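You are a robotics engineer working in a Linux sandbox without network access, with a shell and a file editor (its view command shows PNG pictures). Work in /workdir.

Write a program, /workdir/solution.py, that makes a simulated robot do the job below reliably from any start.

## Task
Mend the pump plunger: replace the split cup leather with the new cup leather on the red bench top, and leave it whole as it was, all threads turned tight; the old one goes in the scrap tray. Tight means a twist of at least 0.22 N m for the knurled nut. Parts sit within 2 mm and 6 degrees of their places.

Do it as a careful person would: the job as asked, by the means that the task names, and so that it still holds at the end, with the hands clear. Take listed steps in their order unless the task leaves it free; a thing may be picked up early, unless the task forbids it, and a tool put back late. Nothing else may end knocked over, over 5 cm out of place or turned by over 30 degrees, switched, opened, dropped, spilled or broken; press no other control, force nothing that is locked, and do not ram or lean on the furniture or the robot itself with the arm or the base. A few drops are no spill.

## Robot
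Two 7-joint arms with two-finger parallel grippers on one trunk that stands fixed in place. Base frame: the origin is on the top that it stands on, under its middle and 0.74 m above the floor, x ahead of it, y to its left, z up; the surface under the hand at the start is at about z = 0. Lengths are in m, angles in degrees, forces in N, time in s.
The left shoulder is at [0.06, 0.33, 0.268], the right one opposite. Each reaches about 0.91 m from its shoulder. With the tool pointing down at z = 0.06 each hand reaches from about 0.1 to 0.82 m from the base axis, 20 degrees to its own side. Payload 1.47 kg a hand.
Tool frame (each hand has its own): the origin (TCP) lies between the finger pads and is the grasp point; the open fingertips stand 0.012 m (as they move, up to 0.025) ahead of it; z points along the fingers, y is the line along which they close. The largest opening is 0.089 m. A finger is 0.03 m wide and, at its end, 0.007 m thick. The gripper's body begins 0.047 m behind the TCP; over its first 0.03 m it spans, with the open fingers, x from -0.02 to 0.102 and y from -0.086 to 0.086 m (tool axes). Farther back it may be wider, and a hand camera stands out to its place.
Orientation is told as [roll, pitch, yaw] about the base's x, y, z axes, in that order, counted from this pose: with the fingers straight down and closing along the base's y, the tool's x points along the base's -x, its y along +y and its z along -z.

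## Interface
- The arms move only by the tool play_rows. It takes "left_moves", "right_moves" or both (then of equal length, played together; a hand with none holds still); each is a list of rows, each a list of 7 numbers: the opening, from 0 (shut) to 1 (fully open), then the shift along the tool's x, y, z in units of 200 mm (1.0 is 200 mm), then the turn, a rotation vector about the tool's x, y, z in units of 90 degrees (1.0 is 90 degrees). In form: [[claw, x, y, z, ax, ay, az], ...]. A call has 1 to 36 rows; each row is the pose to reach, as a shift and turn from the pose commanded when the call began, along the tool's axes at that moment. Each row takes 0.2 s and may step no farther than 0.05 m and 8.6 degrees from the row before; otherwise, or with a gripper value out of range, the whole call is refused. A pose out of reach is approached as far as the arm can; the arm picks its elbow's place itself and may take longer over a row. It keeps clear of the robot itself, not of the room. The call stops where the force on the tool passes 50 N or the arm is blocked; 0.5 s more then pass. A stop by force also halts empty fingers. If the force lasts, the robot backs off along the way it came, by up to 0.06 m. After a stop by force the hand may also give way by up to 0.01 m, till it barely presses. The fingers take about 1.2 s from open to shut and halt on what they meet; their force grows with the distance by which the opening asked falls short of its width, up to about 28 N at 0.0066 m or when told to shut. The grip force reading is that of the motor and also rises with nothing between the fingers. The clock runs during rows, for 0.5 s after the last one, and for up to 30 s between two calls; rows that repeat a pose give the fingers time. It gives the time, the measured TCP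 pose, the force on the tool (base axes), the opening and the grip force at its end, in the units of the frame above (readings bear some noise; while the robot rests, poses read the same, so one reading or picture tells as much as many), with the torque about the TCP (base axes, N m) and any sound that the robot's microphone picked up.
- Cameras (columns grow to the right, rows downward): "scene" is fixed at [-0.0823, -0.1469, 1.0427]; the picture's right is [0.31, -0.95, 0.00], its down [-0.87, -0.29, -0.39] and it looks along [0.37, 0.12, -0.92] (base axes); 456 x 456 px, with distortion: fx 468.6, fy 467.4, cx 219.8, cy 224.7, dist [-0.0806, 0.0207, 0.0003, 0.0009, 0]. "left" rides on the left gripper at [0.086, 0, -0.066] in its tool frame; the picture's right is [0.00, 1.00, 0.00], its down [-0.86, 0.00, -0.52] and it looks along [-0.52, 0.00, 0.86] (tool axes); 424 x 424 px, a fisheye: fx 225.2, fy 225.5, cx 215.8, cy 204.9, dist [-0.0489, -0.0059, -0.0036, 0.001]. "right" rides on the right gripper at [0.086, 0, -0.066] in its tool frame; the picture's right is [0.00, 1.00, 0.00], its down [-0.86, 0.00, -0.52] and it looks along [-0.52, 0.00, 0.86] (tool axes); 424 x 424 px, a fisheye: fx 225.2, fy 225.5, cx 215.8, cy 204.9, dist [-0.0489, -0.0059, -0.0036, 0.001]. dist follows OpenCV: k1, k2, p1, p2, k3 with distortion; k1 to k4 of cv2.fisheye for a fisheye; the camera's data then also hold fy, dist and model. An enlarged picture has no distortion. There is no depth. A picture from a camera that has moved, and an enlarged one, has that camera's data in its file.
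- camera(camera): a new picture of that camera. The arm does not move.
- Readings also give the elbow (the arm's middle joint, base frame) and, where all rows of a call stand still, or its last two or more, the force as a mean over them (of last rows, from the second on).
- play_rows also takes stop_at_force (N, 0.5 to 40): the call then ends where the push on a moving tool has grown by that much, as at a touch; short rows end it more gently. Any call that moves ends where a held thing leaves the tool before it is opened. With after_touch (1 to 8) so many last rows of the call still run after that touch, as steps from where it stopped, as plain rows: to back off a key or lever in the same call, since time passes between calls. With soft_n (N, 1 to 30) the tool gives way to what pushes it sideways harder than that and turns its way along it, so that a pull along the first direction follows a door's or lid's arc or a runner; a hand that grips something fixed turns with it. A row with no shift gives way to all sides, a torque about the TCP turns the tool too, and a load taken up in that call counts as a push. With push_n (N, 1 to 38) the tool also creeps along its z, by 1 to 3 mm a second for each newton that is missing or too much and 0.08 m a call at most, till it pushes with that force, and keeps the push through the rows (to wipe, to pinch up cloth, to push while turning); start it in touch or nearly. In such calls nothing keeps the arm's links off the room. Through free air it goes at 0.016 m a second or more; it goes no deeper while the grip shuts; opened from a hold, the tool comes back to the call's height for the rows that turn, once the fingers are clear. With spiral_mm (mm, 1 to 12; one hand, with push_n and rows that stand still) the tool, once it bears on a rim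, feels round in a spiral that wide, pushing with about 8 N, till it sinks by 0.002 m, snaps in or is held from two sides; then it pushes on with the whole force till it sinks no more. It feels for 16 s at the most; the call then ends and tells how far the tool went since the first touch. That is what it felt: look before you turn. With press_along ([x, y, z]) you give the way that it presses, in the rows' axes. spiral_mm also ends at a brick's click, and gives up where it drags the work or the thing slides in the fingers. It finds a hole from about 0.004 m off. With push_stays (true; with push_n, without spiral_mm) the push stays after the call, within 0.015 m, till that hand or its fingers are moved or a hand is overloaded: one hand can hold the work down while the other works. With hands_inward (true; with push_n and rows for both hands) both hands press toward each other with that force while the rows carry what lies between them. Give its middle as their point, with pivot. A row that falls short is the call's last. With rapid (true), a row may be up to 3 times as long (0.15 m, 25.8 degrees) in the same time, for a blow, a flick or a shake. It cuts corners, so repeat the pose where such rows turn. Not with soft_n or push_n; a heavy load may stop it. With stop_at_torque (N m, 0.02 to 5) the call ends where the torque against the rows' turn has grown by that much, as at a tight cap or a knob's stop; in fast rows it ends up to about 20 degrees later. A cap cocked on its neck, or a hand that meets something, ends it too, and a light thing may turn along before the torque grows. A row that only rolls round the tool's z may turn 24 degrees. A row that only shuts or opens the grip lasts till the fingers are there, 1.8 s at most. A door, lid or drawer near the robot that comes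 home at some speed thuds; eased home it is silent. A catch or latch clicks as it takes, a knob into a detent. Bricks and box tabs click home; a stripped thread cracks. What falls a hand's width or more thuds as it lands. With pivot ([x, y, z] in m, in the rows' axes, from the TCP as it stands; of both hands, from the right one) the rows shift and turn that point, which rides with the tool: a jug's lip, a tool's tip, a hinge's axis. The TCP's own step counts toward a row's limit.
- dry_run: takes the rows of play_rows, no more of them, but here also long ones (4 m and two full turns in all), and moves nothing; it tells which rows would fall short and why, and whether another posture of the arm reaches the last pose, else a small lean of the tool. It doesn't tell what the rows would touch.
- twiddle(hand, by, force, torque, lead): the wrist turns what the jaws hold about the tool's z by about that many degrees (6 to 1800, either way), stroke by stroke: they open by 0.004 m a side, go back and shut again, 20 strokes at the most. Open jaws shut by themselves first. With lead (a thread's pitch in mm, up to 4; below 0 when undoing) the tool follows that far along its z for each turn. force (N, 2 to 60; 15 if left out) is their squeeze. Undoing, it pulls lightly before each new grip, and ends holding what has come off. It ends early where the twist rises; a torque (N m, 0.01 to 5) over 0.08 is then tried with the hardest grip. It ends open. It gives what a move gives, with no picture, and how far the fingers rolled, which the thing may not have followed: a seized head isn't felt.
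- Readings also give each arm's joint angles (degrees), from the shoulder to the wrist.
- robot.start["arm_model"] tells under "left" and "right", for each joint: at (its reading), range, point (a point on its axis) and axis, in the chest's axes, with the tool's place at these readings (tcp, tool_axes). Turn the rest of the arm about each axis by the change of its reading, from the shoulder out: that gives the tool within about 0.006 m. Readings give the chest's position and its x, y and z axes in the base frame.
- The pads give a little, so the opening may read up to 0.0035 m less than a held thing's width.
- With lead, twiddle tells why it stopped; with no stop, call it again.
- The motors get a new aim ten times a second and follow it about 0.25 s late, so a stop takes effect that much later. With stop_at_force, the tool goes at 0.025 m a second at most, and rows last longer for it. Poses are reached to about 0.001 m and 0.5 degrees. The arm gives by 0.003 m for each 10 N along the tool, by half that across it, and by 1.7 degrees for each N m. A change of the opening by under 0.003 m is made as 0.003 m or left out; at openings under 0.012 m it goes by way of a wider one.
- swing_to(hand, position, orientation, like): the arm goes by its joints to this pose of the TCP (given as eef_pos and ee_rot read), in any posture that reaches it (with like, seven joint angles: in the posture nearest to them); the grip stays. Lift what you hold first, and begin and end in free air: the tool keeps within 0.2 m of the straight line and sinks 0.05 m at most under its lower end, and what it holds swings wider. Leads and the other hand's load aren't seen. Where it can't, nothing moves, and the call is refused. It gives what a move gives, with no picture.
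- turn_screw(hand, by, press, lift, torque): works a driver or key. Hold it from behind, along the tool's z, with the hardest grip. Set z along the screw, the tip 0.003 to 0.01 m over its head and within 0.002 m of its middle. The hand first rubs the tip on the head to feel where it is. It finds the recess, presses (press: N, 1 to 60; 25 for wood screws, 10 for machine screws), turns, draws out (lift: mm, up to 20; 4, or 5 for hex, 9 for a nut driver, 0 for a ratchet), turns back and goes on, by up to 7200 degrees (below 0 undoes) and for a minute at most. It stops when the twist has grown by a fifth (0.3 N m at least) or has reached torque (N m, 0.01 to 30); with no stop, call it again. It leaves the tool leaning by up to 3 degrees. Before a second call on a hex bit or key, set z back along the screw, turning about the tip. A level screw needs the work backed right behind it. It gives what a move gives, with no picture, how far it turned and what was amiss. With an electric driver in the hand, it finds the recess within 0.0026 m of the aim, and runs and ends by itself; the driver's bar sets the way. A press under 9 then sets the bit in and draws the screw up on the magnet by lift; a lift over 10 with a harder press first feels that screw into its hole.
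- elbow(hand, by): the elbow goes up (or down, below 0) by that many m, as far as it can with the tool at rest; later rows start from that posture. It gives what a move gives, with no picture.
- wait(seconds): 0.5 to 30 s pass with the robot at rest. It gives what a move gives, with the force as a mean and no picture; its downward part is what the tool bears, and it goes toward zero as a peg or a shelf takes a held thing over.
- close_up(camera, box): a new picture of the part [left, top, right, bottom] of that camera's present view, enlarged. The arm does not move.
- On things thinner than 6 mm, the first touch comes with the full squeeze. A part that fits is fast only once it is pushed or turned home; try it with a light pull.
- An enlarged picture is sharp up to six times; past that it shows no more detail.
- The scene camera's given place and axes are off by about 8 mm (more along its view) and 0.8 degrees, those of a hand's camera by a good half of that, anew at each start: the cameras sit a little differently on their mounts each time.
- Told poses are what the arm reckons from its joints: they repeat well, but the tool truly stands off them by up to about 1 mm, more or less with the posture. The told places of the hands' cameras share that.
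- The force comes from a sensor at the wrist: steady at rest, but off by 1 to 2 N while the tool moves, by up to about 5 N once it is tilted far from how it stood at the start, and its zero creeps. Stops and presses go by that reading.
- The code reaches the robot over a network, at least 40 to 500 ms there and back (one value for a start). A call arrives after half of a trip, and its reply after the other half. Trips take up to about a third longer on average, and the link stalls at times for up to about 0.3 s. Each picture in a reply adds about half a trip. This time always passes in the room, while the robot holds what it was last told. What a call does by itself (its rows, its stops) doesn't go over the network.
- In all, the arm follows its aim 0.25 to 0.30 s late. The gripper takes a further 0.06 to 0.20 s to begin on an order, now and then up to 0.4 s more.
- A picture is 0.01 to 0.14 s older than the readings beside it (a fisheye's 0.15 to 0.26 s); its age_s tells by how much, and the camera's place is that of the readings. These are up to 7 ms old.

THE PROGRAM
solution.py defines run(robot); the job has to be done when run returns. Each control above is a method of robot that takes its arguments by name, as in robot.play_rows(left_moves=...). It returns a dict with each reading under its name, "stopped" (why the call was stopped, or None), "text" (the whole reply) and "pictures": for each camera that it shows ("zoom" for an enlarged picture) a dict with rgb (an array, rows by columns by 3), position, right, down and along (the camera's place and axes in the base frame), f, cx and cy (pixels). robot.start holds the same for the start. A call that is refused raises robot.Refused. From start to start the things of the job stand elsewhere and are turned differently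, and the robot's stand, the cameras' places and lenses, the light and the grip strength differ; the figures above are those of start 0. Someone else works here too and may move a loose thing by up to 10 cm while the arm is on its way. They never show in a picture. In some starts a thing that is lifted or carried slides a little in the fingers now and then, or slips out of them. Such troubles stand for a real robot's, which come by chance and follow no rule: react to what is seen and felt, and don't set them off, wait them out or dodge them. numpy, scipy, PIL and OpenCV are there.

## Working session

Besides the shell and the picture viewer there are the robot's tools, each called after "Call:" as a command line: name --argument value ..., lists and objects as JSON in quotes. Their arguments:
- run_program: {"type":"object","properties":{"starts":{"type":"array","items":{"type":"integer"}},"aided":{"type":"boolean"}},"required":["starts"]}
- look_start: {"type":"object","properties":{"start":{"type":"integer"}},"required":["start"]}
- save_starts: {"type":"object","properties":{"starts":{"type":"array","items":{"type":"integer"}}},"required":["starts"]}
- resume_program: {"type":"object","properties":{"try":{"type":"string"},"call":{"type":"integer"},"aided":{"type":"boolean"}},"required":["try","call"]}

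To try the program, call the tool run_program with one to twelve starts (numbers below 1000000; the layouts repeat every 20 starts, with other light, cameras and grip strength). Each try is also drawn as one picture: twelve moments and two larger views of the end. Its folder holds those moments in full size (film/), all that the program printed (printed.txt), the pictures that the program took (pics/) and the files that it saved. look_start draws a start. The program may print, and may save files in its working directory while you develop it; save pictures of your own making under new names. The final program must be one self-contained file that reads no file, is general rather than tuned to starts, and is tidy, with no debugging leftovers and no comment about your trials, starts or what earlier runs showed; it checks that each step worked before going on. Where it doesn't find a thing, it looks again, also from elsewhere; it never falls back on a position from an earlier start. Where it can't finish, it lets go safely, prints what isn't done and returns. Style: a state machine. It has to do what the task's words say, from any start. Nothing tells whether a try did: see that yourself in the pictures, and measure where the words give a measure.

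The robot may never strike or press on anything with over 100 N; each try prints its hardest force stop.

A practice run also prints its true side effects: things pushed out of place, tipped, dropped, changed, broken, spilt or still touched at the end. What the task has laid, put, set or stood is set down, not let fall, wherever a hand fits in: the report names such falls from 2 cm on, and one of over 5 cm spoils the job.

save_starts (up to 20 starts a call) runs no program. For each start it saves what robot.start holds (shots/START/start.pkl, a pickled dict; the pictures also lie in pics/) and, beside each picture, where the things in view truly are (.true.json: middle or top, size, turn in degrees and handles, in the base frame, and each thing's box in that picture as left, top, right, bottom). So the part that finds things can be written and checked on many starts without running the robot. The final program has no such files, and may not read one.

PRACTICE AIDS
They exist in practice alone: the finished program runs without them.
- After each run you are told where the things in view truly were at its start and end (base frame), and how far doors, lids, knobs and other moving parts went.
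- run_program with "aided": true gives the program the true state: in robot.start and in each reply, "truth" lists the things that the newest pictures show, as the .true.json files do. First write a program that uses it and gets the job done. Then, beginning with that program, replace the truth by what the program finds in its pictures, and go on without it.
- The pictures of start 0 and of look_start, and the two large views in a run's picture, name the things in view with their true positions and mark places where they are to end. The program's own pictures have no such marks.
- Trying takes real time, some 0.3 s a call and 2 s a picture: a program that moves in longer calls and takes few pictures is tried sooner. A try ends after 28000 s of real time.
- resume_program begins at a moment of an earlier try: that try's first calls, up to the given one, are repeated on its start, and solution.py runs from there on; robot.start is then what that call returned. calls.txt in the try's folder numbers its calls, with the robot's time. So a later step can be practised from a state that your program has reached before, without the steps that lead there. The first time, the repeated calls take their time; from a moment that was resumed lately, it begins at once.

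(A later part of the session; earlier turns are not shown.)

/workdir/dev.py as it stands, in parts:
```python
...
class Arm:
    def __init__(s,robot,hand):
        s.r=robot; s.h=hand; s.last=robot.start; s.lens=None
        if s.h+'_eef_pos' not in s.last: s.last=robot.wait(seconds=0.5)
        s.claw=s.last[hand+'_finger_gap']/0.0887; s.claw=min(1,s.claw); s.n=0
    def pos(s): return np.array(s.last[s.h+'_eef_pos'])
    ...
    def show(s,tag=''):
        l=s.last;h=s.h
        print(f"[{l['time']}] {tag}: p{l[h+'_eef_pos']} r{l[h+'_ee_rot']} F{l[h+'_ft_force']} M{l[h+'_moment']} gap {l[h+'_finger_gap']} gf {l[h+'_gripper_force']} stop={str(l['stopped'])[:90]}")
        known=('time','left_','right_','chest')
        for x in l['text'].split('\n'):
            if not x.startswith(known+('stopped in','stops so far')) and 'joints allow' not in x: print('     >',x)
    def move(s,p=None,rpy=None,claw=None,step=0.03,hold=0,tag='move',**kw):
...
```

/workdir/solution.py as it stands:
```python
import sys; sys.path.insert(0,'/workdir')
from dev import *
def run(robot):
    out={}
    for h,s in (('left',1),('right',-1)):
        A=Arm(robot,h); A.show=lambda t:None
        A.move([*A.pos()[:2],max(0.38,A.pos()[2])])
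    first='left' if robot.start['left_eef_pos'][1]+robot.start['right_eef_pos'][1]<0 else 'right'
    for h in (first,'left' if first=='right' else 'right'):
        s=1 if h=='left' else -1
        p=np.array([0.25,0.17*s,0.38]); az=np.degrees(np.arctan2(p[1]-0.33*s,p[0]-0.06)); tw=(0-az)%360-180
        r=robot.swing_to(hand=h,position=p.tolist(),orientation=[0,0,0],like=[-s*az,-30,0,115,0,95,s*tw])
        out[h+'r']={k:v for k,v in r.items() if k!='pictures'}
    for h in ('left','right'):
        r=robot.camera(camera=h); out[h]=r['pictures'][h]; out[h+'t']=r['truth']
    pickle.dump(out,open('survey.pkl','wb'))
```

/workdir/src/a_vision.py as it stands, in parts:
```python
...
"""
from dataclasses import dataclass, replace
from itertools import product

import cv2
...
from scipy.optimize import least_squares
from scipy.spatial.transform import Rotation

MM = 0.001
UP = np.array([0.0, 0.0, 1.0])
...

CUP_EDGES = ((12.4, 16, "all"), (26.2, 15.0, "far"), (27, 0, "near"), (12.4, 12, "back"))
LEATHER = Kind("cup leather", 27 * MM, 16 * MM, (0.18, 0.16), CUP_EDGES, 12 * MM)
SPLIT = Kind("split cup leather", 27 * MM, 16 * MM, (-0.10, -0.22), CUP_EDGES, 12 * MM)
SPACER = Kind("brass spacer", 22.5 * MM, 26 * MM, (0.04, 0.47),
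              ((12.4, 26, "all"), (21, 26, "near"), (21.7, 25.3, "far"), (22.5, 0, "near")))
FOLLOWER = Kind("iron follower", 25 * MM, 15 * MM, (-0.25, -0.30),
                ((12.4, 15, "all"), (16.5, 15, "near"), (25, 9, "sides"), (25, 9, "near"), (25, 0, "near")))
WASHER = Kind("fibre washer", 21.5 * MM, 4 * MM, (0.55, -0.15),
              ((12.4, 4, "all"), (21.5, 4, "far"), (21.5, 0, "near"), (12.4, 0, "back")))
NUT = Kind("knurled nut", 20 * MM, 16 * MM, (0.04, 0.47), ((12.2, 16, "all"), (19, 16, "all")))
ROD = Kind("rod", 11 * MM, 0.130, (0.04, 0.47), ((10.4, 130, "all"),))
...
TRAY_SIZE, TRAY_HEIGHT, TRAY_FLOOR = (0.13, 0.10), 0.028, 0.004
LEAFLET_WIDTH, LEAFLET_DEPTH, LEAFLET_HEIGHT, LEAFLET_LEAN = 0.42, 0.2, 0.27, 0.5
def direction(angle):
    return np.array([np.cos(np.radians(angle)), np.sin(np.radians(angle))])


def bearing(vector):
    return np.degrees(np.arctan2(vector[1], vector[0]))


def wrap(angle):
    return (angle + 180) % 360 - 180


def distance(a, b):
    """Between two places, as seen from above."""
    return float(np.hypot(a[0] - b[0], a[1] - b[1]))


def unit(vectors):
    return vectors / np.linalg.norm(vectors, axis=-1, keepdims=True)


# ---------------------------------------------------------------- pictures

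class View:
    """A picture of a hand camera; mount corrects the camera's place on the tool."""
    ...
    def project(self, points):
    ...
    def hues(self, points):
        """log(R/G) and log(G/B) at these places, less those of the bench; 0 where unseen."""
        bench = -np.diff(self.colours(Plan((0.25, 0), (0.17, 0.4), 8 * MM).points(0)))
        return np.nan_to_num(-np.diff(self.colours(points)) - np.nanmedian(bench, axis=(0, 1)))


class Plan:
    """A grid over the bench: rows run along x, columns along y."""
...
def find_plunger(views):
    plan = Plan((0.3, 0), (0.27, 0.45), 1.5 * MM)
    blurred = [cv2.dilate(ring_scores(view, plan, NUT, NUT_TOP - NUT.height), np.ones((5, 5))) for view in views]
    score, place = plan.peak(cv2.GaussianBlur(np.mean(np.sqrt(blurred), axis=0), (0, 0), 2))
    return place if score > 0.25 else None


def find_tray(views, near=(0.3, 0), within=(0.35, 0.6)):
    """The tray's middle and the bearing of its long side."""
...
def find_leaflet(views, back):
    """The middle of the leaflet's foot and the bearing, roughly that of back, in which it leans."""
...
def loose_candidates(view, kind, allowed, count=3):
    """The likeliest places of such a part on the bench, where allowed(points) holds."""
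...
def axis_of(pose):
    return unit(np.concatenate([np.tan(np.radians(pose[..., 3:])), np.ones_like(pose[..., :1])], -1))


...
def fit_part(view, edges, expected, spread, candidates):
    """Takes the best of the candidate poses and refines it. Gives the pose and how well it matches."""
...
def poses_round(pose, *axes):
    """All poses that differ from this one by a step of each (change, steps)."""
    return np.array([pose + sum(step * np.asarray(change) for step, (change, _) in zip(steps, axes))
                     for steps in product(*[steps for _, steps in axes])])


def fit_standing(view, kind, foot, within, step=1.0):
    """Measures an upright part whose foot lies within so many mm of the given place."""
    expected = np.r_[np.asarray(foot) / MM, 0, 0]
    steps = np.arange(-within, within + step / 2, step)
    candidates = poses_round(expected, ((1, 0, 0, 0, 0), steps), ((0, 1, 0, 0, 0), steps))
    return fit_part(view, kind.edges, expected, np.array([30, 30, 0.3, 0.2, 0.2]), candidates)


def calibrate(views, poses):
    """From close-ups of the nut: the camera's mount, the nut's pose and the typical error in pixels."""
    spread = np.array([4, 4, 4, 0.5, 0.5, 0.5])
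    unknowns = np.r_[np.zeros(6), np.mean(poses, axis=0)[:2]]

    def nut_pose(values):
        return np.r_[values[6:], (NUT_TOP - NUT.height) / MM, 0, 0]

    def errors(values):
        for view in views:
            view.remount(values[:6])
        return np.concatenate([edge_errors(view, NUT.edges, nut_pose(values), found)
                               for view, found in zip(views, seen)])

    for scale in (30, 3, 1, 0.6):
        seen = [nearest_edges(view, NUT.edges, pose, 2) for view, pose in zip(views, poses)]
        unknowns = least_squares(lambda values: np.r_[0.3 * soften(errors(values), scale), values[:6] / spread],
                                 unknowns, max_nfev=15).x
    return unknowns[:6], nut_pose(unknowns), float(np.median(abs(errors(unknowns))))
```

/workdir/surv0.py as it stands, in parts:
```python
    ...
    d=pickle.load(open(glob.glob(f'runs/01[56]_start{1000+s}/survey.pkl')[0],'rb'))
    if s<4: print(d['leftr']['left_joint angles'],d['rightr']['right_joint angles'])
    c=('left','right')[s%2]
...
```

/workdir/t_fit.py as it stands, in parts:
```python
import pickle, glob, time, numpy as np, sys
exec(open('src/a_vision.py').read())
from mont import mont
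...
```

View /workdir/tmp/a.png

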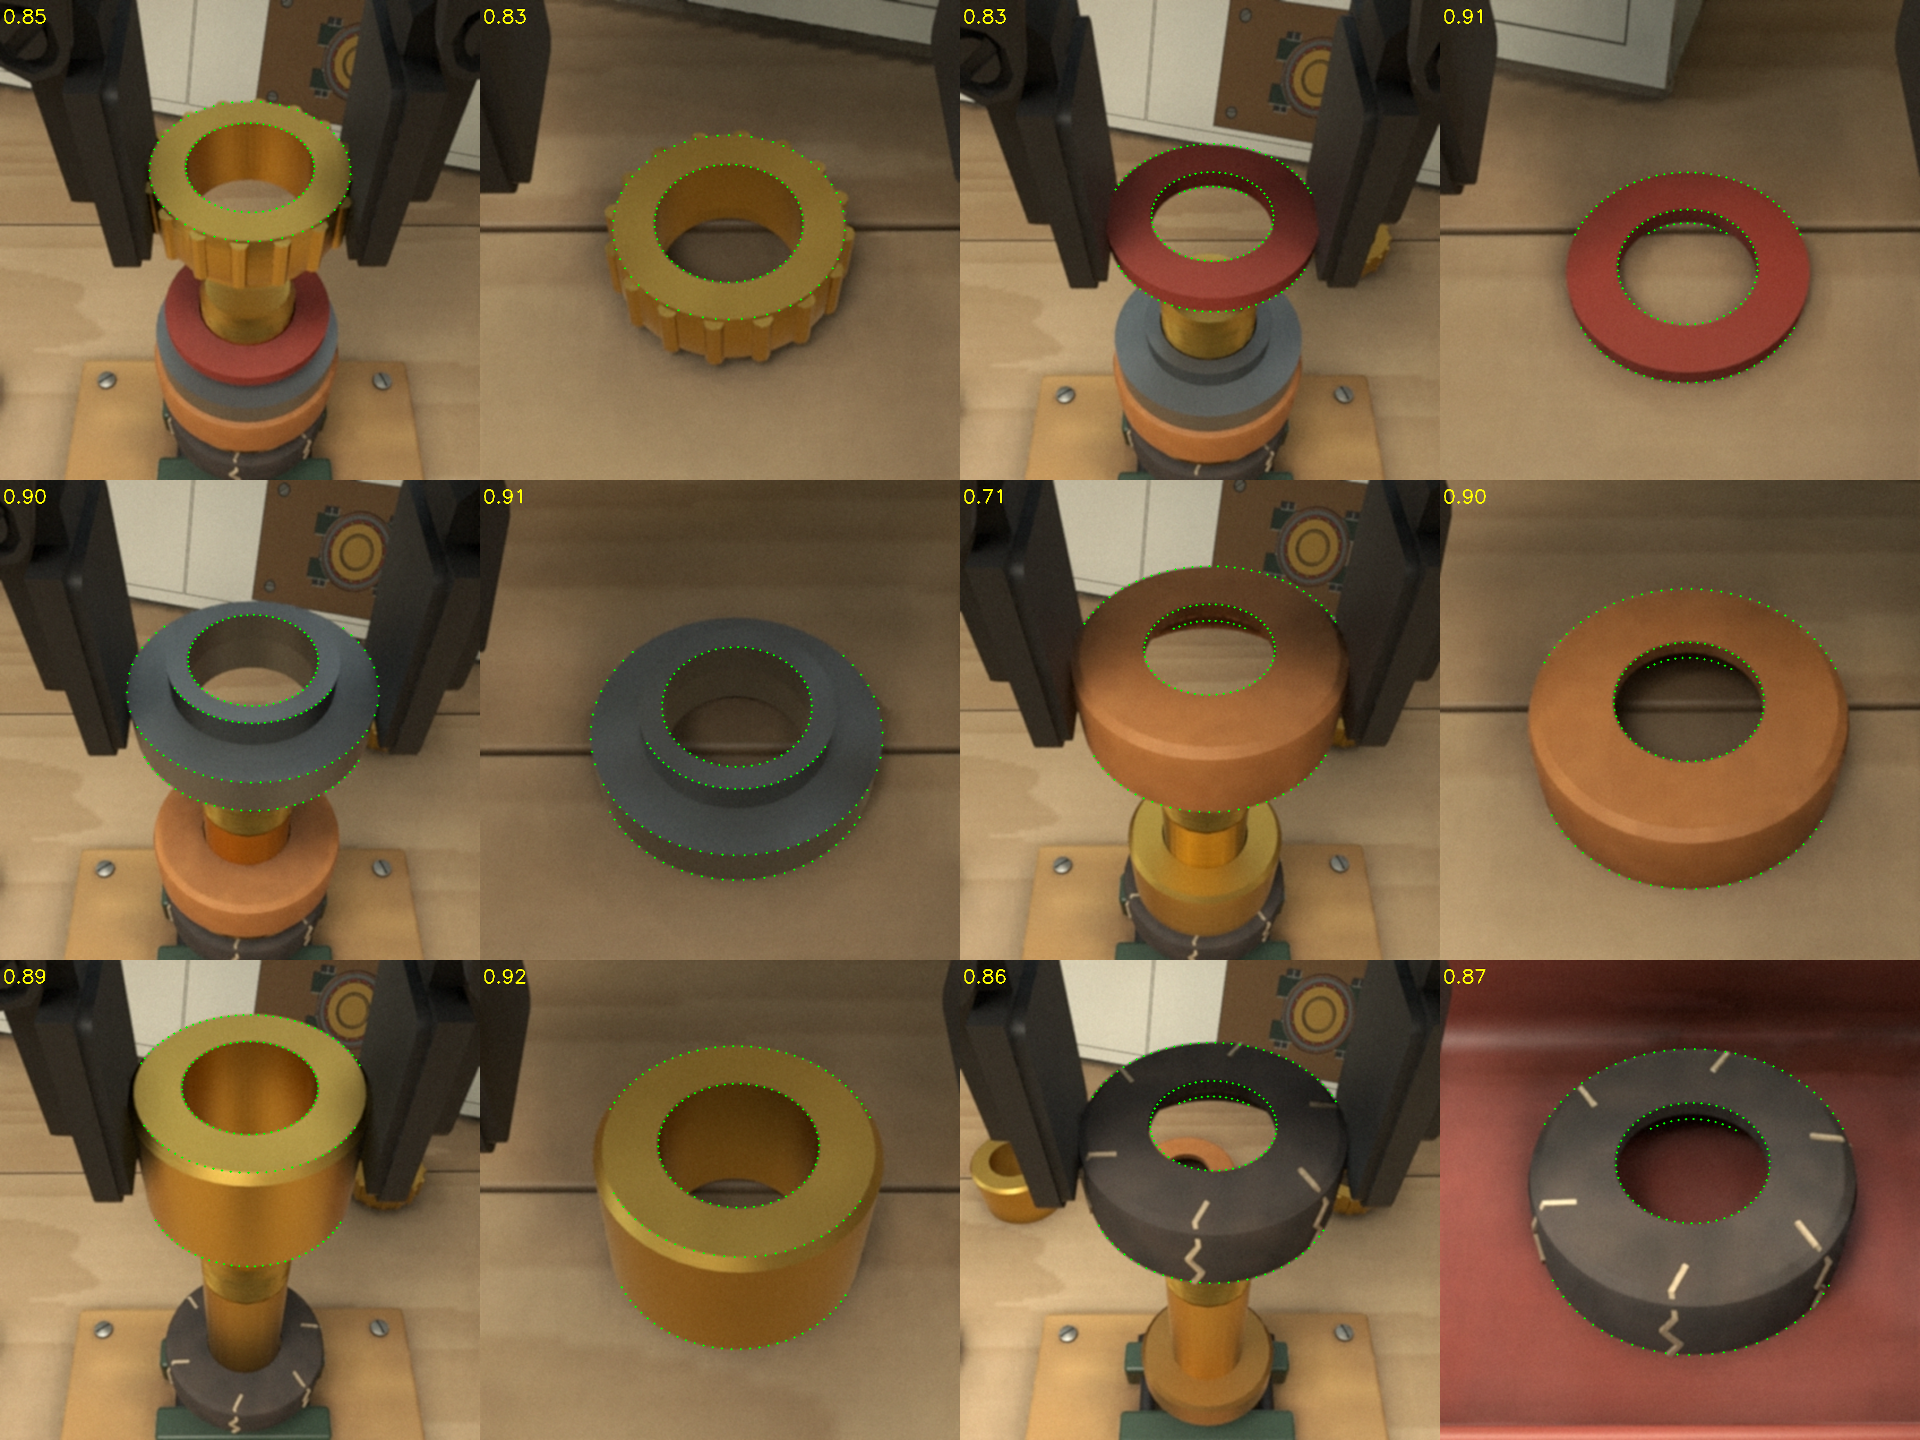

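```bash
cd /workdir; python - <<'E'
s=open('src/a_vision.py').read()
s=s.replace('(12.4, 12, "back"))','(12.4, 13, "back"))').replace('CUP_EDGES, 12 * MM','CUP_EDGES, 13 * MM')
s=s.replace("from dataclasses import dataclass, replace\n","from dataclasses import dataclass, replace\nfrom enum import Enum, auto\n").replace("from scipy.spatial.transform","from scipy.spatial import Delaunay\nfrom scipy.spatial.transform")
old=s[s.index('def fit_standing'):s.index('def calibrate')]
new='''def fit_standing(view, kind, foot, within, depth=0):
    """Measures an upright part, known to so many mm sideways and along the line of sight."""
    expected = np.r_[np.asarray(foot) / MM, 0, 0]
    sight = unit(foot + kind.height * UP - view.position)
    steps = np.arange(-within, within + 0.1)
    candidates = poses_round(expected, ((1, 0, 0, 0, 0), steps), ((0, 1, 0, 0, 0), steps),
                             ((*sight, 0, 0), np.linspace(-depth, depth, 5 if depth else 1)))
    return fit_part(view, kind.edges, expected, np.array([30, 30, 0.2 + depth, 0.2, 0.2]), candidates)


def fit_held(view, kind, foot):
    """Measures the part in the fingers, which may have slid or turned between them."""
    expected = np.r_[foot / MM, 0, 0]
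    outward, closing, _ = view.tool_axes.T
    candidates = poses_round(expected, ((*outward, 0, 0), range(-8, 9)), ((*closing, 0, 0), (-1, 0, 1)),
                             ((0, 0, 1, 0, 0), range(-10, 5)), ((0, 0, 0, *outward[:2]), range(-12, 13, 4)))
    return fit_part(view, kind.edges, expected, np.array([5, 5, 2, 2, 2]), candidates)


'''
open('src/a_vision.py','w').write(s.replace(old,new))
E
cat > src/b_arm.py <<'E'


# ---------------------------------------------------------------- the hand and the room it needs

FULL_OPENING = 0.0887


def tool_axes(roll_pitch_yaw):
    return Rotation.from_euler("xyz", roll_pitch_yaw, degrees=True).as_matrix() @ np.diag([-1.0, 1.0, -1.0])


def fingertip(opening):
    """How far the fingertips stand ahead of the TCP; they swing forward as they shut."""
    return np.sqrt(0.055 ** 2 - (0.0355 - (FULL_OPENING - opening) / 2) ** 2) - 0.030


@dataclass(frozen=True)
class Pose:
    """A pose of the TCP. The yaw is not wrapped, and the lean is about the closing line."""
    place: np.ndarray
    yaw: float
    lean: float = 0.0

    @property
    def axes(self):
        return tool_axes((0, self.lean, self.yaw))

    def at_height(self, height):
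        return replace(self, place=np.r_[self.place[:2], height])

    def raised(self, rise, turn=0.0):
        return replace(self, place=self.place + rise * UP, yaw=self.yaw + turn)

    def toward(self, goal, share):
        return Pose(self.place + share * (goal.place - self.place), self.yaw + share * (goal.yaw - self.yaw),
                    self.lean + share * (goal.lean - self.lean))

    def path_to(self, goal, step, turn):
        count = int(np.ceil(max(np.linalg.norm(goal.place - self.place) / step, 1e-6,
                                np.hypot(goal.yaw - self.yaw, goal.lean - self.lean) / turn)))
        return [self.toward(goal, k / count) for k in range(1, count + 1)]


def hand_shape(opening):
    """Points on the fingers, the body, the camera and the wrist, in the tool frame."""
    fingers = [(x, side * (opening / 2 + outward), z)
               for z, thickness in ((fingertip(opening), 0.007), (0, 0.012), (-0.02, 0.022), (-0.04, 0.04))
               for x, side, outward in product((-0.015, 0, 0.015), (-1, 1), (0, thickness))]
    body = product((-0.02, 0, 0.02), np.linspace(-0.086, 0.086, 9), (-0.047,))
    camera = product(np.linspace(0.04, 0.104, 4), np.linspace(-0.045, 0.045, 5), (-0.047, -0.1))
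    wrist = [(*0.046 * direction(angle), z) for angle in range(0, 360, 30) for z in (-0.077, -0.15, -0.23)]
    return np.array([*fingers, *body, *camera, *wrist])


@dataclass(frozen=True)
class Solid:
    """An upright block on a rounded rectangle. Its front may lean back by so much for each m of height."""
    middle: np.ndarray
    height: float
    radius: float = 0.0
    size: tuple = (0.0, 0.0)
    yaw: float = 0.0
    lean: float = 0.0

    def gap(self, points):
        cos, sin = direction(self.yaw)
        x, y, z = np.moveaxis(points - np.r_[self.middle[:2], 0], -1, 0)
        u, v = x * cos + y * sin, y * cos - x * sin
        along = np.maximum(u - self.size[0] / 2, (self.lean * z - u - self.size[0] / 2) / np.hypot(1, self.lean))
        across = abs(v) - self.size[1] / 2
        flat = np.hypot(np.maximum(along, 0), np.maximum(across, 0)) + np.minimum(np.maximum(along, across), 0)
        return np.maximum(flat - self.radius, z - self.height)


def clearance(solids, points):
    return np.min([solid.gap(points) for solid in solids], axis=0)


# ---------------------------------------------------------------- an arm

class Dropped(Exception):
    """What the hand held has left it."""


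class Blocked(Exception):
    """The arm met something, or has no way to its goal."""


class Stuck(Exception):
    """The job cannot be finished."""


class Arm:
    """Moves one arm between poses and keeps track of the pose that it was last told."""

    def __init__(self, robot, hand):
        self.robot, self.hand = robot, hand
        self.side = 1 if hand == "left" else -1
        self.reply = robot.start
        self.shoulder = np.array(robot.start["arm_model"][hand]["point"][0][:2])
        self.opening, self.holding = FULL_OPENING, False
        self.mount = np.zeros(6)
        self.pose = Pose(self.place(), self.yaw_at(self.place(), 0))
        self.take_measured_pose()
        self.first_view = View(robot.start["pictures"][hand], self.axes(), self.mount), self.place()

    def read(self, name):
        return np.array(self.reply[f"{self.hand}_{name}"])

    def place(self):
        return self.read("eef_pos")

    def axes(self):
        return tool_axes(self.read("ee_rot"))

    def reach_to(self, place):
        return distance(place, self.shoulder)

    def yaw_at(self, place, twist):
        """The yaw at this place with the wrist so far from its middle, where the camera points outward."""
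        return bearing(place[:2] - self.shoulder) + 180 + twist

    def twist_of(self, pose):
        return pose.yaw - self.yaw_at(pose.place, 0)

    def take_pose(self, pose):
        self.pose, self.told_axes = pose, pose.axes

    def take_measured_pose(self):
        _, lean, yaw = self.read("ee_rot")
        middle = self.yaw_at(self.place(), 0)
        self.pose, self.told_axes = Pose(self.place(), middle + wrap(yaw - middle), lean), self.axes()

    def rows(self, path):
        rows = [[self.opening / FULL_OPENING, *(pose.place - self.pose.place) @ self.told_axes / 0.2,
                 *Rotation.from_matrix(self.told_axes.T @ pose.axes).as_rotvec(degrees=True) / 90] for pose in path]
        return {f"{self.hand}_moves": np.array(rows).tolist()}

    def go(self, goal, step=0.03, turn=8.3, rest=0, **guards):
        """Moves straight to the goal and rests there for some rows. False if a guard ended the move."""
        path = self.pose.path_to(goal, step, turn) + [goal] * rest
        for first in range(0, len(path), 36):
            part = path[first:first + 36]
            self.reply = self.robot.play_rows(**self.rows(part), **guards)
            guarded = "as far along" in (self.reply["stopped"] or "")
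            hindered = not guarded and (self.reply["stopped"] or "out of reach" in self.reply["text"])
            if hindered:
                self.take_measured_pose()
            else:
                self.take_pose(self.reached_toward(part[-1]) if guarded else part[-1])
            self.check_load()
            if hindered:
                raise Blocked(self.reply["stopped"] or "a pose is out of reach")
            if guarded:
                return False
        return True

    def reached_toward(self, goal):
        """The pose on the way to the goal that lies nearest to the measured one."""
        turn, shift = goal.yaw - self.pose.yaw, goal.place - self.pose.place
        if abs(turn) > 1:
            share = (wrap(self.read("ee_rot")[2] - self.pose.yaw - turn / 2) + turn / 2) / turn
        else:
            share = (self.place() - self.pose.place) @ shift / max(shift @ shift, 1e-12)
        return self.pose.toward(goal, share)

    def check_load(self):
        if self.holding and ("left the tool" in self.reply["text"] or self.read("finger_gap") < 0.02):
            self.holding = False
            raise Dropped

    def can_follow(self, poses):
        path = [pose for a, b in zip([self.pose, *poses], poses) for pose in a.path_to(b, 0.1, 45)]
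        return "fall short" not in self.robot.dry_run(**self.rows(path))["text"]

    def swing(self, goal):
        """Goes by the joints, ending with the elbow up."""
        joints = [-self.side * bearing(goal.place[:2] - self.shoulder), -30, 0, 125, 0, 85,
                  self.side * self.twist_of(goal)]
        self.reply = self.robot.swing_to(hand=self.hand, position=goal.place.tolist(), like=np.array(joints).tolist(),
                                         orientation=[0.0, float(goal.lean), float(wrap(goal.yaw))])
        if self.reply["stopped"]:
            self.take_measured_pose()
            raise Blocked(self.reply["stopped"])
        self.take_pose(goal)

    def keep_elbow_up(self):
        if abs(self.read("joint angles")[2]) > 30:
            self.reply = self.robot.elbow(hand=self.hand, by=0.3)
            self.take_measured_pose()
            self.check_load()

    def open(self, opening):
        self.opening, self.holding = min(opening, FULL_OPENING), False
        self.reply = self.robot.play_rows(**{f"{self.hand}_moves": [[self.opening / FULL_OPENING, 0, 0, 0, 0, 0, 0]]})

    def shut_on(self, width):
        """Shuts the fingers; true if they now hold something of this width."""
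        self.open(0.0)
        self.holding = bool(-5 * MM < self.read("finger_gap") - width < 3 * MM)
        return self.holding

    def picture(self):
        self.reply = self.robot.camera(camera=self.hand)
        return View(self.reply["pictures"][self.hand], self.axes(), self.mount)

    def close_up(self, places, radius):
        """An enlarged picture that shows so much round each of the places."""
        first, first_place = self.first_view
        corners = np.array([place + radius * np.r_[direction(angle), 0]
                            for place in places for angle in range(0, 360, 45)])
        pixels = first.project(first_place + (corners - self.place()) @ self.axes() @ first.tool_axes.T)
        half = int(np.clip(np.ptp(pixels, axis=0).max() / 2 + 4, 36, 150))
        middle = np.clip((pixels.min(0) + pixels.max(0)) / 2, half, len(first.picture["rgb"]) - 1 - half).astype(int)
        self.reply = self.robot.close_up(camera=self.hand, box=np.r_[middle - half, middle + half].tolist())
        return View(self.reply["pictures"]["zoom"], self.axes(), self.mount)
E
cat > src/c_job.py <<'E'


# ---------------------------------------------------------------- the job

# The plunger from the bottom up: each part and the height of its foot.
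STACK = ((LEATHER, 0.056), (SPACER, 0.072), (LEATHER, 0.086), (FOLLOWER, 0.102), (WASHER, 0.117), (NUT, 0.121))
PITCH = 2 * MM
THREAD_LENGTH = 8 * MM
STROKE = 100                # the wrist turns the nut from so far on one side of its middle to the other
TIGHT = 0.38                # N m, well over the 0.22 asked for
LOWEST_OVER_ROD = 0.0855    # any lower, and the palm meets the rod
SPARE_OPENING = 16 * MM
HIGH = 0.38                 # clear of everything on the bench
GOOD_MATCH = 0.5


@dataclass(eq=False)
class Part:
    kind: Kind
    seat: float                 # the height of its foot on the rod
    foot: np.ndarray = None     # where it lies, or was last seen

    @property
    def width(self):
        return 2 * self.kind.radius

    def grip_height(self, on_rod):
        """The height of the TCP over its foot when it is gripped."""
        tips = (-1.5 if on_rod else 0.3) * MM if self.kind is WASHER else 2.5 * MM
        return tips + fingertip(self.width)


class State(Enum):
    SURVEY = auto()
    CALIBRATE = auto()
    DECIDE = auto()
    UNSCREW = auto()
    LIFT_OFF = auto()
    PARK = auto()
    SCRAP = auto()
    SEARCH = auto()
    FETCH = auto()
    FIT = auto()
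    START_THREAD = auto()
    TIGHTEN = auto()
    INSPECT = auto()
    RECOVER = auto()
    DONE = auto()


class Mender:
    """The state machine. Each state is the method of its name, and returns the next state."""

    def __init__(self, robot):
        self.robot = robot
        self.arms = [Arm(robot, "left"), Arm(robot, "right")]
        self.worker = None      # the arm that works at the rod
        self.arm = None         # the arm that is out over the bench; the other one is folded away
        self.rod = self.tray = self.leaflet = self.back = self.bench = None
        self.stack = [Part(kind, seat) for kind, seat in STACK]
        self.goal = []          # the stack as it is to be
        self.new, self.split = Part(LEATHER, 0), None
        self.loose = []         # parts that lie at known places
        self.part = None        # the part that is being handled
        self.in_hand = None     # its foot in the tool frame
        self.nut_rise = 0.0
        self.scrapped = self.tight = False
        self.visits = {}

    def run(self):
        state = State.SURVEY
        try:
            while state is not State.DONE:
                state = self.step(state)
            print("The plunger is mended.")
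        except Stuck as reason:
            self.let_go()
            print(f"Stopped: {reason}. Not done: {', '.join(self.undone())}.")

    def step(self, state):
        visit = (state, self.part)
        self.visits[visit] = self.visits.get(visit, 0) + 1
        if self.visits[visit] > 12:
            raise Stuck(f"the step {state.name} keeps failing")
        try:
            return getattr(self, state.name.lower())()
        except Dropped:
            print(f"The {self.part.kind.name} left the fingers.")
            self.part.foot = self.arm.place() * (1, 1, 0)
            return State.SEARCH
        except (Blocked, self.robot.Refused) as reason:
            print(f"{state.name} was hindered: {reason}")
            return State.RECOVER

    # ------------------------------------------------------------ states

    def survey(self):
        """Finds the plunger, the tray, the leaflet and the new leather, and chooses the working arm."""
        for arm in self.arms:
            arm.go(arm.pose.at_height(max(HIGH, arm.pose.place[2])))
        for x, y in ((0.25, 0.17), (0.32, 0.14), (0.24, 0.28)):
            for arm in sorted(self.arms, key=lambda arm: arm.side * arm.pose.place[1]):
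                arm.swing(self.lookout(arm, x, y))
            views = [arm.picture() for arm in self.arms]
            self.rod, self.tray = find_plunger(views), find_tray(views)
            if self.rod is not None and self.tray is not None:
                self.back = self.tray[1] - 90
                self.leaflet = find_leaflet(views, self.back)
                if self.leaflet is not None:
                    break
        else:
            raise Stuck("the plunger, the tray or the leaflet is not to be seen")
        ends = [self.leaflet[0] + side * LEAFLET_WIDTH / 2 * direction(self.leaflet[1] + 90) for side in (-1, 1)]
        self.bench = Delaunay([self.rod, self.tray[0], *ends, *(arm.shoulder for arm in self.arms)])
        any(self.spot(arm, view, self.new) for arm, view in zip(self.arms, views))
        self.worker = self.arm = min(self.arms, key=self.strain)
        self.fold(self.helper())
        return State.CALIBRATE

    def calibrate(self):
        """Looks at the nut from all round, to learn where the rod is and how the camera sits."""
        arm, nut = self.worker, self.stack[-1]
        arm.open(FULL_OPENING)
        views, poses = [], []
        for twist, ahead, aside, height in ((0, 0, 0, 0.215), (-90, 0, 0, 0.17), (0, 0, 0, 0.17), (90, 0, 0, 0.17),
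                                            (0, 0, 0.04, 0.19), (0, 0, -0.04, 0.19), (0, -0.05, 0, 0.19)):
            over = self.over_rod(height, twist)
            self.travel(replace(over, place=over.place + over.axes @ (ahead, aside, 0)), rest=2)
            foot = np.r_[self.rod, nut.seat]
            view = arm.close_up([foot + NUT.height * UP], NUT.radius + 15 * MM)
            pose, match = fit_standing(view, NUT, foot, 15, depth=10)
            if match > GOOD_MATCH:
                views.append(view)
                poses.append(pose)
                self.rod = np.mean(poses, axis=0)[:2] * MM
        if len(views) < 5:
            return State.SURVEY
        mount, pose, error = calibrate(views, poses)
        if error > 2:
            return State.SURVEY
        arm.mount, self.rod = mount, pose[:2] * MM
        self.tell_leathers_apart()
        return State.DECIDE

    def decide(self):
        if self.stack != self.goal[:len(self.stack)]:
            self.part = self.stack[-1]
            return State.UNSCREW if self.part.kind is NUT else State.LIFT_OFF
        if not self.scrapped:
            self.part = self.split
        elif self.stack != self.goal:
            self.part = self.goal[len(self.stack)]
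        else:
            self.part = self.stack[-1]
            return State.INSPECT if self.tight else State.TIGHTEN
        return State.FETCH if self.part in self.loose else State.SEARCH

    def unscrew(self):
        """Turns the nut off under a light pull, so that it stays in the fingers when the thread ends."""
        arm = self.use(self.worker)
        self.tight = False
        self.come_to_nut(-STROKE)
        for _ in range(14):
            weightless = self.grip_nut(-STROKE)
            rise = PITCH * 2 * STROKE / 360
            arm.go(arm.pose.raised(1 * MM))
            arm.go(arm.pose.raised(rise, 2 * STROKE))
            self.nut_rise = min(self.nut_rise + rise, THREAD_LENGTH)
            if self.nut_rise > THREAD_LENGTH - PITCH / 2 and not self.thread_holds(weightless):
                self.take_from_stack(self.part.seat + THREAD_LENGTH - self.nut_grip())
                return self.draw_off()
            arm.open(self.part.width + SPARE_OPENING)
        raise Stuck("the nut does not come off")

    def lift_off(self):
        """Takes the top part off the rod."""
        arm, part = self.use(self.worker), self.part
        grip = self.over_rod(max(part.seat + part.grip_height(on_rod=True), LOWEST_OVER_ROD))
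        arm.open(part.width + SPARE_OPENING)
        self.travel(grip.at_height(0.17))
        if not (arm.go(grip, stop_at_force=8) and arm.shut_on(part.width)):
            return State.RECOVER
        self.take_from_stack(part.seat - grip.place[2])
        return self.draw_off()

    def park(self):
        """Sets the held part down on a free piece of the bench."""
        arm, part = self.arm, self.part
        for spot in self.free_spots():
            for stance in self.stances(arm, spot, part.width + SPARE_OPENING, self.in_hand, arm.pose.lean, 12 * MM)[:2]:
                if abs(arm.twist_of(stance)) < 100 and self.can_get_to(stance):
                    if self.set_down(stance):
                        part.foot = spot
                        self.loose.append(part)
                        return State.DECIDE
                    self.loose.append(Part(SPACER, 0, spot))
                    return State.PARK
        raise Stuck(f"there is no free place for the {part.kind.name}")

    def scrap(self):
        """Sets the split leather down in the tray, with the fingers along its longer side."""
        arm, part = self.arm, self.part
        for twist in (0, 70, -70):
            self.travel(self.within_reach(arm, self.tray[0], 0.2, twist))
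            tray = find_tray([arm.picture()], self.tray[0], (0.22, 0.22))
            if tray is not None:
                self.tray = tray
                break
        else:
            raise Stuck("the tray is not to be seen")
        floor = np.r_[self.tray[0], TRAY_FLOOR]
        for stance in self.stances(arm, floor, part.width + 10 * MM, self.in_hand, arm.pose.lean):
            if self.can_get_to(stance):
                if not self.set_down(stance, 10 * MM):
                    return State.SCRAP
                part.foot = floor
                view = arm.close_up([floor + part.kind.height * UP], part.kind.radius + 12 * MM)
                self.scrapped = fit_standing(view, part.kind, floor, 12)[1] > GOOD_MATCH
                return State.DECIDE
        return State.PARK

    def search(self):
        """Looks for a part that is not where it was thought to be, from one place after another."""
        part = self.part
        if part in self.loose:
            self.loose.remove(part)
        self.arm.open(FULL_OPENING)
        last_seen = self.rod if part.foot is None else part.foot[:2]
        if distance(last_seen, self.rod) < 0.03 and self.fell_on_rod():
            return State.DECIDE
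        for arm in (self.worker, self.helper()):
            self.use(arm)
            for shift in ((0, 0), (0.1, 0.13), (0.1, -0.13), (-0.08, -0.2), (-0.08, 0.2)):
                vantage = self.within_reach(arm, last_seen + shift, 0.32, 0)
                if self.can_get_to(vantage, 0):
                    self.travel(vantage, rest=1)
                    if self.spot(arm, arm.picture(), part):
                        return State.DECIDE
        raise Stuck(f"the {part.kind.name} is not to be found")

    def fetch(self):
        """Picks the part up from where it lies, after a last look at it."""
        part = self.part
        stance = self.choose_grip()
        arm = self.arm
        arm.open(part.width + SPARE_OPENING)
        self.travel(stance.raised(0.045), rest=2)
        view = arm.close_up([part.foot + part.kind.height * UP], part.kind.radius + 12 * MM)
        pose, match = fit_standing(view, part.kind, part.foot, 12)
        if match < GOOD_MATCH:
            return State.SEARCH
        shift = np.r_[pose[:2] * MM - part.foot[:2], 0]
        part.foot, stance = part.foot + shift, replace(stance, place=stance.place + shift)
        arm.go(stance.raised(0.03))
        if not (arm.go(stance, stop_at_force=6) and arm.shut_on(part.width)):
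            return State.SEARCH
        self.loose.remove(part)
        self.in_hand = (part.foot - stance.place) @ stance.axes
        arm.go(stance.raised(0.03))
        if part is self.split:
            return State.SCRAP
        return State.FIT if arm is self.worker and abs(stance.lean) < 3 else State.PARK

    def fit(self):
        """Measures the held part and the rod in one picture, and slides the part down to its seat."""
        arm, part = self.arm, self.part
        for _ in range(2):
            over = self.align()
            if over is None:
                break
            entry = over.raised(-part.kind.bore_foot)
            arm.go(entry.raised(12 * MM))
            self.creep_to(entry.raised(2 * MM))
            if part.kind is NUT:
                return State.START_THREAD
            seated = over.at_height(max(over.place[2] - ROD.height + part.seat, LOWEST_OVER_ROD))
            if self.slide_down(entry, seated):
                arm.open(part.width + SPARE_OPENING)
                arm.go(seated.at_height(0.17))
                self.stack.append(part)
                return State.DECIDE
            self.draw_off()
        return State.PARK

    def start_thread(self):
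        """Sets the nut on the end of the thread and turns it until the thread holds it."""
        arm = self.arm
        arm.go(arm.pose, rest=2)
        weightless = arm.read("ft_force")[2]
        expected = arm.pose.raised(-3 * MM)
        arm.go(expected.raised(-2 * MM), step=0.6 * MM, stop_at_force=3)
        if arm.pose.place[2] < expected.place[2] + 1.2 * MM:
            arm.go(arm.pose.raised(-0.5 * MM))
            turn = -arm.twist_of(arm.pose) - STROKE
            rise = PITCH * turn / 360
            if self.turn_nut(turn, stop_at_torque=0.2) and self.thread_holds(weightless, 2.5 * MM):
                arm.open(self.part.width + SPARE_OPENING)
                self.stack.append(self.part)
                self.nut_rise = THREAD_LENGTH + rise
                return State.TIGHTEN
        self.draw_off()
        return State.FIT

    def tighten(self):
        """Runs the nut down, and turns it on in small steps until the twist is reached."""
        arm = self.use(self.worker)
        self.come_to_nut(STROKE)
        for _ in range(16):
            self.grip_nut(STROKE)
            while arm.twist_of(arm.pose) > 5 - STROKE and not self.tight:
                begin = arm.pose.yaw
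                pace = 8.3 if self.nut_rise > PITCH else 5
                free = self.turn_nut(-arm.twist_of(arm.pose) - STROKE, turn=pace, stop_at_torque=0.15)
                self.nut_rise = max(self.nut_rise + PITCH * (arm.pose.yaw - begin) / 360, 0)
                self.tight = not free and self.wrench()
            arm.open(self.part.width + SPARE_OPENING)
            if self.tight:
                return State.INSPECT
        raise Stuck("the nut does not get tight")

    def inspect(self):
        """Checks by the height of the nut that all parts are home, and takes the hand away."""
        arm, nut = self.use(self.worker), self.stack[-1]
        self.travel(self.over_rod(0.17), rest=2)
        foot = np.r_[self.rod, nut.seat]
        pose, match = fit_standing(arm.close_up([foot + NUT.height * UP], NUT.radius + 8 * MM), NUT, foot, 3, depth=8)
        if match < GOOD_MATCH or pose[2] * MM > nut.seat + 1.5 * MM:
            self.tight = False
            self.nut_rise = float(np.clip(pose[2] * MM - nut.seat, 0, THREAD_LENGTH))
            return State.TIGHTEN
        self.travel(arm.pose.at_height(0.3))
        return State.DONE

    def recover(self):
        """Backs out after a move that did not end as it should."""
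        arm = self.arm
        if not self.goal:
            return State.SURVEY
        if arm.holding and self.part not in self.stack:
            self.draw_off()
            return State.PARK
        arm.open(max(arm.opening, self.part.width + SPARE_OPENING))
        self.rise_clear()
        return State.SEARCH if self.part in self.loose else State.DECIDE

    # ------------------------------------------------------------ looking

    def tell_leathers_apart(self):
        """The split leather has lost the colour of the sound one. The new one is to take its place."""
        arm = self.worker
        over = self.over_rod(0.17)
        self.travel(replace(over, place=over.place + over.axes @ (0.025, 0, 0)), rest=1)
        view = arm.picture()
        facing = bearing(view.position[:2] - self.rod)

        def redness(leather):
            wall = np.array([[np.r_[self.rod + LEATHER.radius * direction(facing + angle), leather.seat + height]
                              for angle in range(-40, 41, 10)] for height in (5 * MM, 8 * MM)])
            return np.median(view.hues(wall).sum(-1))

        self.split = min((part for part in self.stack if part.kind is LEATHER), key=redness)
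        self.split.kind, self.new.seat = SPLIT, self.split.seat
        self.goal = [self.new if part is self.split else part for part in self.stack]

    def spot(self, arm, view, part):
        """Looks closely at what may be the part in this picture, and notes its place if it is."""
        def allowed(points):
            free = clearance([*self.fixtures(), *self.lying()], points * (1, 1, 0)) > 5 * MM
            for height in (0.07, 0.1, 0.13):
                share = (height - points[..., 2:]) / (view.position[2] - points[..., 2:])
                sight = points + share * (view.position - points)
                free &= np.linalg.norm(sight[..., :2] - self.rod, axis=-1) > 0.03
            return free

        for place in loose_candidates(view, part.kind, allowed):
            foot = np.r_[place, 0]
            close = arm.close_up([foot + part.kind.height * UP], part.kind.radius + 15 * MM)
            pose, match = fit_standing(close, part.kind, foot, 12)
            if match > GOOD_MATCH:
                part.foot = np.r_[pose[:2] * MM, 0]
                self.loose.append(part)
                return True
        return False

    def fell_on_rod(self):
        """Whether the part has slid down the rod onto the stack."""
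        arm, part = self.use(self.worker), self.part
        self.travel(self.over_rod(0.17), rest=2)
        foot = np.r_[self.rod, part.seat + (THREAD_LENGTH if part.kind is NUT else 0)]
        view = arm.close_up([foot + part.kind.height * UP], part.kind.radius + 8 * MM)
        if fit_standing(view, part.kind, foot, 3, depth=2)[1] < GOOD_MATCH:
            return False
        self.stack.append(part)
        self.nut_rise = THREAD_LENGTH
        return True

    def align(self):
        """The pose at which the held part's foot is level with the rod's top and its bore on the rod."""
        arm, kind = self.arm, self.part.kind
        look = self.over_rod(0.215, STROKE if kind is NUT else 0)
        self.travel(look, rest=2)
        foot = arm.place() + arm.axes() @ self.in_hand
        view = arm.close_up([foot, foot + kind.height * UP, np.r_[self.rod, ROD.height + 15 * MM]], kind.radius + 3 * MM)
        arm.check_load()
        pose, match = fit_held(view, kind, foot)
        if match < GOOD_MATCH or np.hypot(*pose[3:]) > 2.5:
            return None
        self.in_hand = (pose[:3] * MM - arm.place()) @ arm.axes()
        rod, match = fit_standing(view, ROD, np.r_[self.rod, 0], 2)
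        rod = (rod[:2] * MM + self.rod) / 2 if match > GOOD_MATCH else self.rod
        bore = self.in_hand + (kind.bore_foot + (kind.height - kind.bore_foot) / 4) * axis_of(pose) @ arm.axes()
        return replace(look, place=np.r_[rod - (look.axes @ bore)[:2], ROD.height - (look.axes @ self.in_hand)[2]])

    # ------------------------------------------------------------ at the rod

    def over_rod(self, height, twist=0):
        return Pose(np.r_[self.rod, height], self.worker.yaw_at(self.rod, twist))

    def take_from_stack(self, foot_over_tcp):
        self.stack.pop()
        self.in_hand = np.array([0, 0, -foot_over_tcp])

    def draw_off(self):
        """Lifts the held part straight off the rod."""
        arm = self.arm
        clear = arm.pose.at_height(max(ROD.height + self.in_hand[2] + 8 * MM, arm.pose.place[2] + MM))
        if not arm.go(clear, stop_at_force=15):
            raise Blocked(f"the {self.part.kind.name} binds on the rod")
        return State.SCRAP if self.part is self.split else State.PARK

    def creep_to(self, goal):
        """Goes down to the goal, making up for what the arm lags sideways."""
        lag = (self.arm.pose.place - self.arm.place()) * (1, 1, 0)
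        self.arm.go(replace(goal, place=goal.place + np.clip(lag, -MM, MM) / 2), step=5 * MM)

    def slide_down(self, entry, seated):
        """Feels the part onto the rod and lowers it. True if it got to its seat."""
        arm = self.arm
        near_seat = seated.raised(3 * MM)
        if not arm.go(entry.raised(-5 * MM), step=MM, stop_at_force=3):
            return False
        if not arm.go(near_seat, step=3 * MM, stop_at_force=6):
            return False
        arm.go(seated.raised(-MM * (seated.place[2] > LOWEST_OVER_ROD)), step=MM, stop_at_force=4)
        return arm.pose.place[2] < seated.place[2] + 2 * MM

    def nut_grip(self):
        return self.part.seat + self.nut_rise + self.part.grip_height(on_rod=True)

    def come_to_nut(self, twist):
        arm = self.arm
        if distance(arm.pose.place, self.rod) > 3 * MM or arm.pose.place[2] > self.nut_grip() + 5 * MM:
            arm.open(self.part.width + SPARE_OPENING)
            self.travel(self.over_rod(0.18, twist))
            if not arm.go(self.over_rod(self.nut_grip(), twist), stop_at_force=8):
                raise Blocked("the fingers do not pass the nut")

    def grip_nut(self, twist):
        """Takes a new hold of the nut. Gives the force reading with no pull on the hand."""
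        arm = self.arm
        grip = self.over_rod(self.nut_grip(), twist)
        arm.go(replace(grip, yaw=arm.pose.yaw))
        arm.go(grip, turn=23, rest=2)
        weightless = arm.read("ft_force")[2]
        if not arm.shut_on(self.part.width):
            raise Blocked("the nut is not between the fingers")
        self.in_hand = np.array([0, 0, self.part.grip_height(on_rod=True)])
        return weightless

    def turn_nut(self, angle, **options):
        """Turns the held nut about its own axis, following the thread."""
        pose = self.arm.pose
        goal = pose.raised(PITCH * angle / 360, angle)
        return self.arm.go(replace(goal, place=goal.place + (pose.axes - goal.axes) @ self.in_hand), **options)

    def thread_holds(self, weightless, lift=1.5 * MM):
        self.arm.go(self.arm.pose.raised(lift), rest=3)
        return self.arm.read("ft_force")[2] < weightless - 3

    def wrench(self):
        """Turns the seated nut on by small steps. True once it has stood the twist."""
        arm, twists = self.arm, []
        while arm.twist_of(arm.pose) > -STROKE - 30 and len(twists) < 40:
            arm.go(arm.pose.raised(0, -2), rest=3)
            twists.append(arm.read("moment")[2])
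            if len(twists) > 1 and min(twists[-2:]) > TIGHT - 0.04 and np.mean(twists[-2:]) > TIGHT:
                return True
        return False

    # ------------------------------------------------------------ on the bench

    def choose_grip(self):
        """Brings out an arm that can grip the part, the working one if it can, and gives the pose."""
        part = self.part
        self.loose.remove(part)
        try:
            for arm in (self.worker, self.helper()):
                in_hand = np.array([0, 0, part.grip_height(on_rod=False)])
                for stance in self.stances(arm, part.foot, part.width + SPARE_OPENING, in_hand)[:6]:
                    self.use(arm)
                    if self.can_get_to(stance):
                        return stance
        finally:
            self.loose.append(part)
        raise Stuck(f"no hand can get at the {part.kind.name}")

    def set_down(self, stance, spare=SPARE_OPENING):
        """Lowers the held part until it touches, and lets go. False if it meets something too early."""
        arm = self.arm
        self.travel(stance.raised(0.045))
        if not arm.go(stance.raised(8 * MM), stop_at_force=6):
            arm.go(stance.raised(0.045))
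            return False
        arm.go(stance.raised(-4 * MM), step=1.5 * MM, stop_at_force=3)
        arm.open(self.part.width + spare)
        arm.go(stance.raised(0.045), rest=1)
        return True

    def free_spots(self):
        """Places for a part on the bench, those near the rod and easy to reach first."""
        spots = Plan(self.rod, (0.36, 0.36), 0.02).points(0).reshape(-1, 3)
        others = [replace(solid, radius=0.045) for solid in self.lying()]
        spots = spots[(self.bench.find_simplex(spots[:, :2]) >= 0)
                      & (clearance([*self.fixtures(), *self.workpieces(), *others], spots) >= 0)]
        room = clearance([replace(solid, height=1) for solid in (*self.fixtures(), *self.workpieces(), *others)], spots)
        return sorted(spots[room > 0.045], key=lambda spot: distance(spot, self.rod) + sum(
            awkwardness(arm.reach_to(spot)) for arm in {self.arm, self.worker}))

    # ------------------------------------------------------------ getting about

    def fixtures(self):
        """What the hand keeps away from: the robot's stand, the leaflet and the room behind that."""
        foot, yaw = self.leaflet
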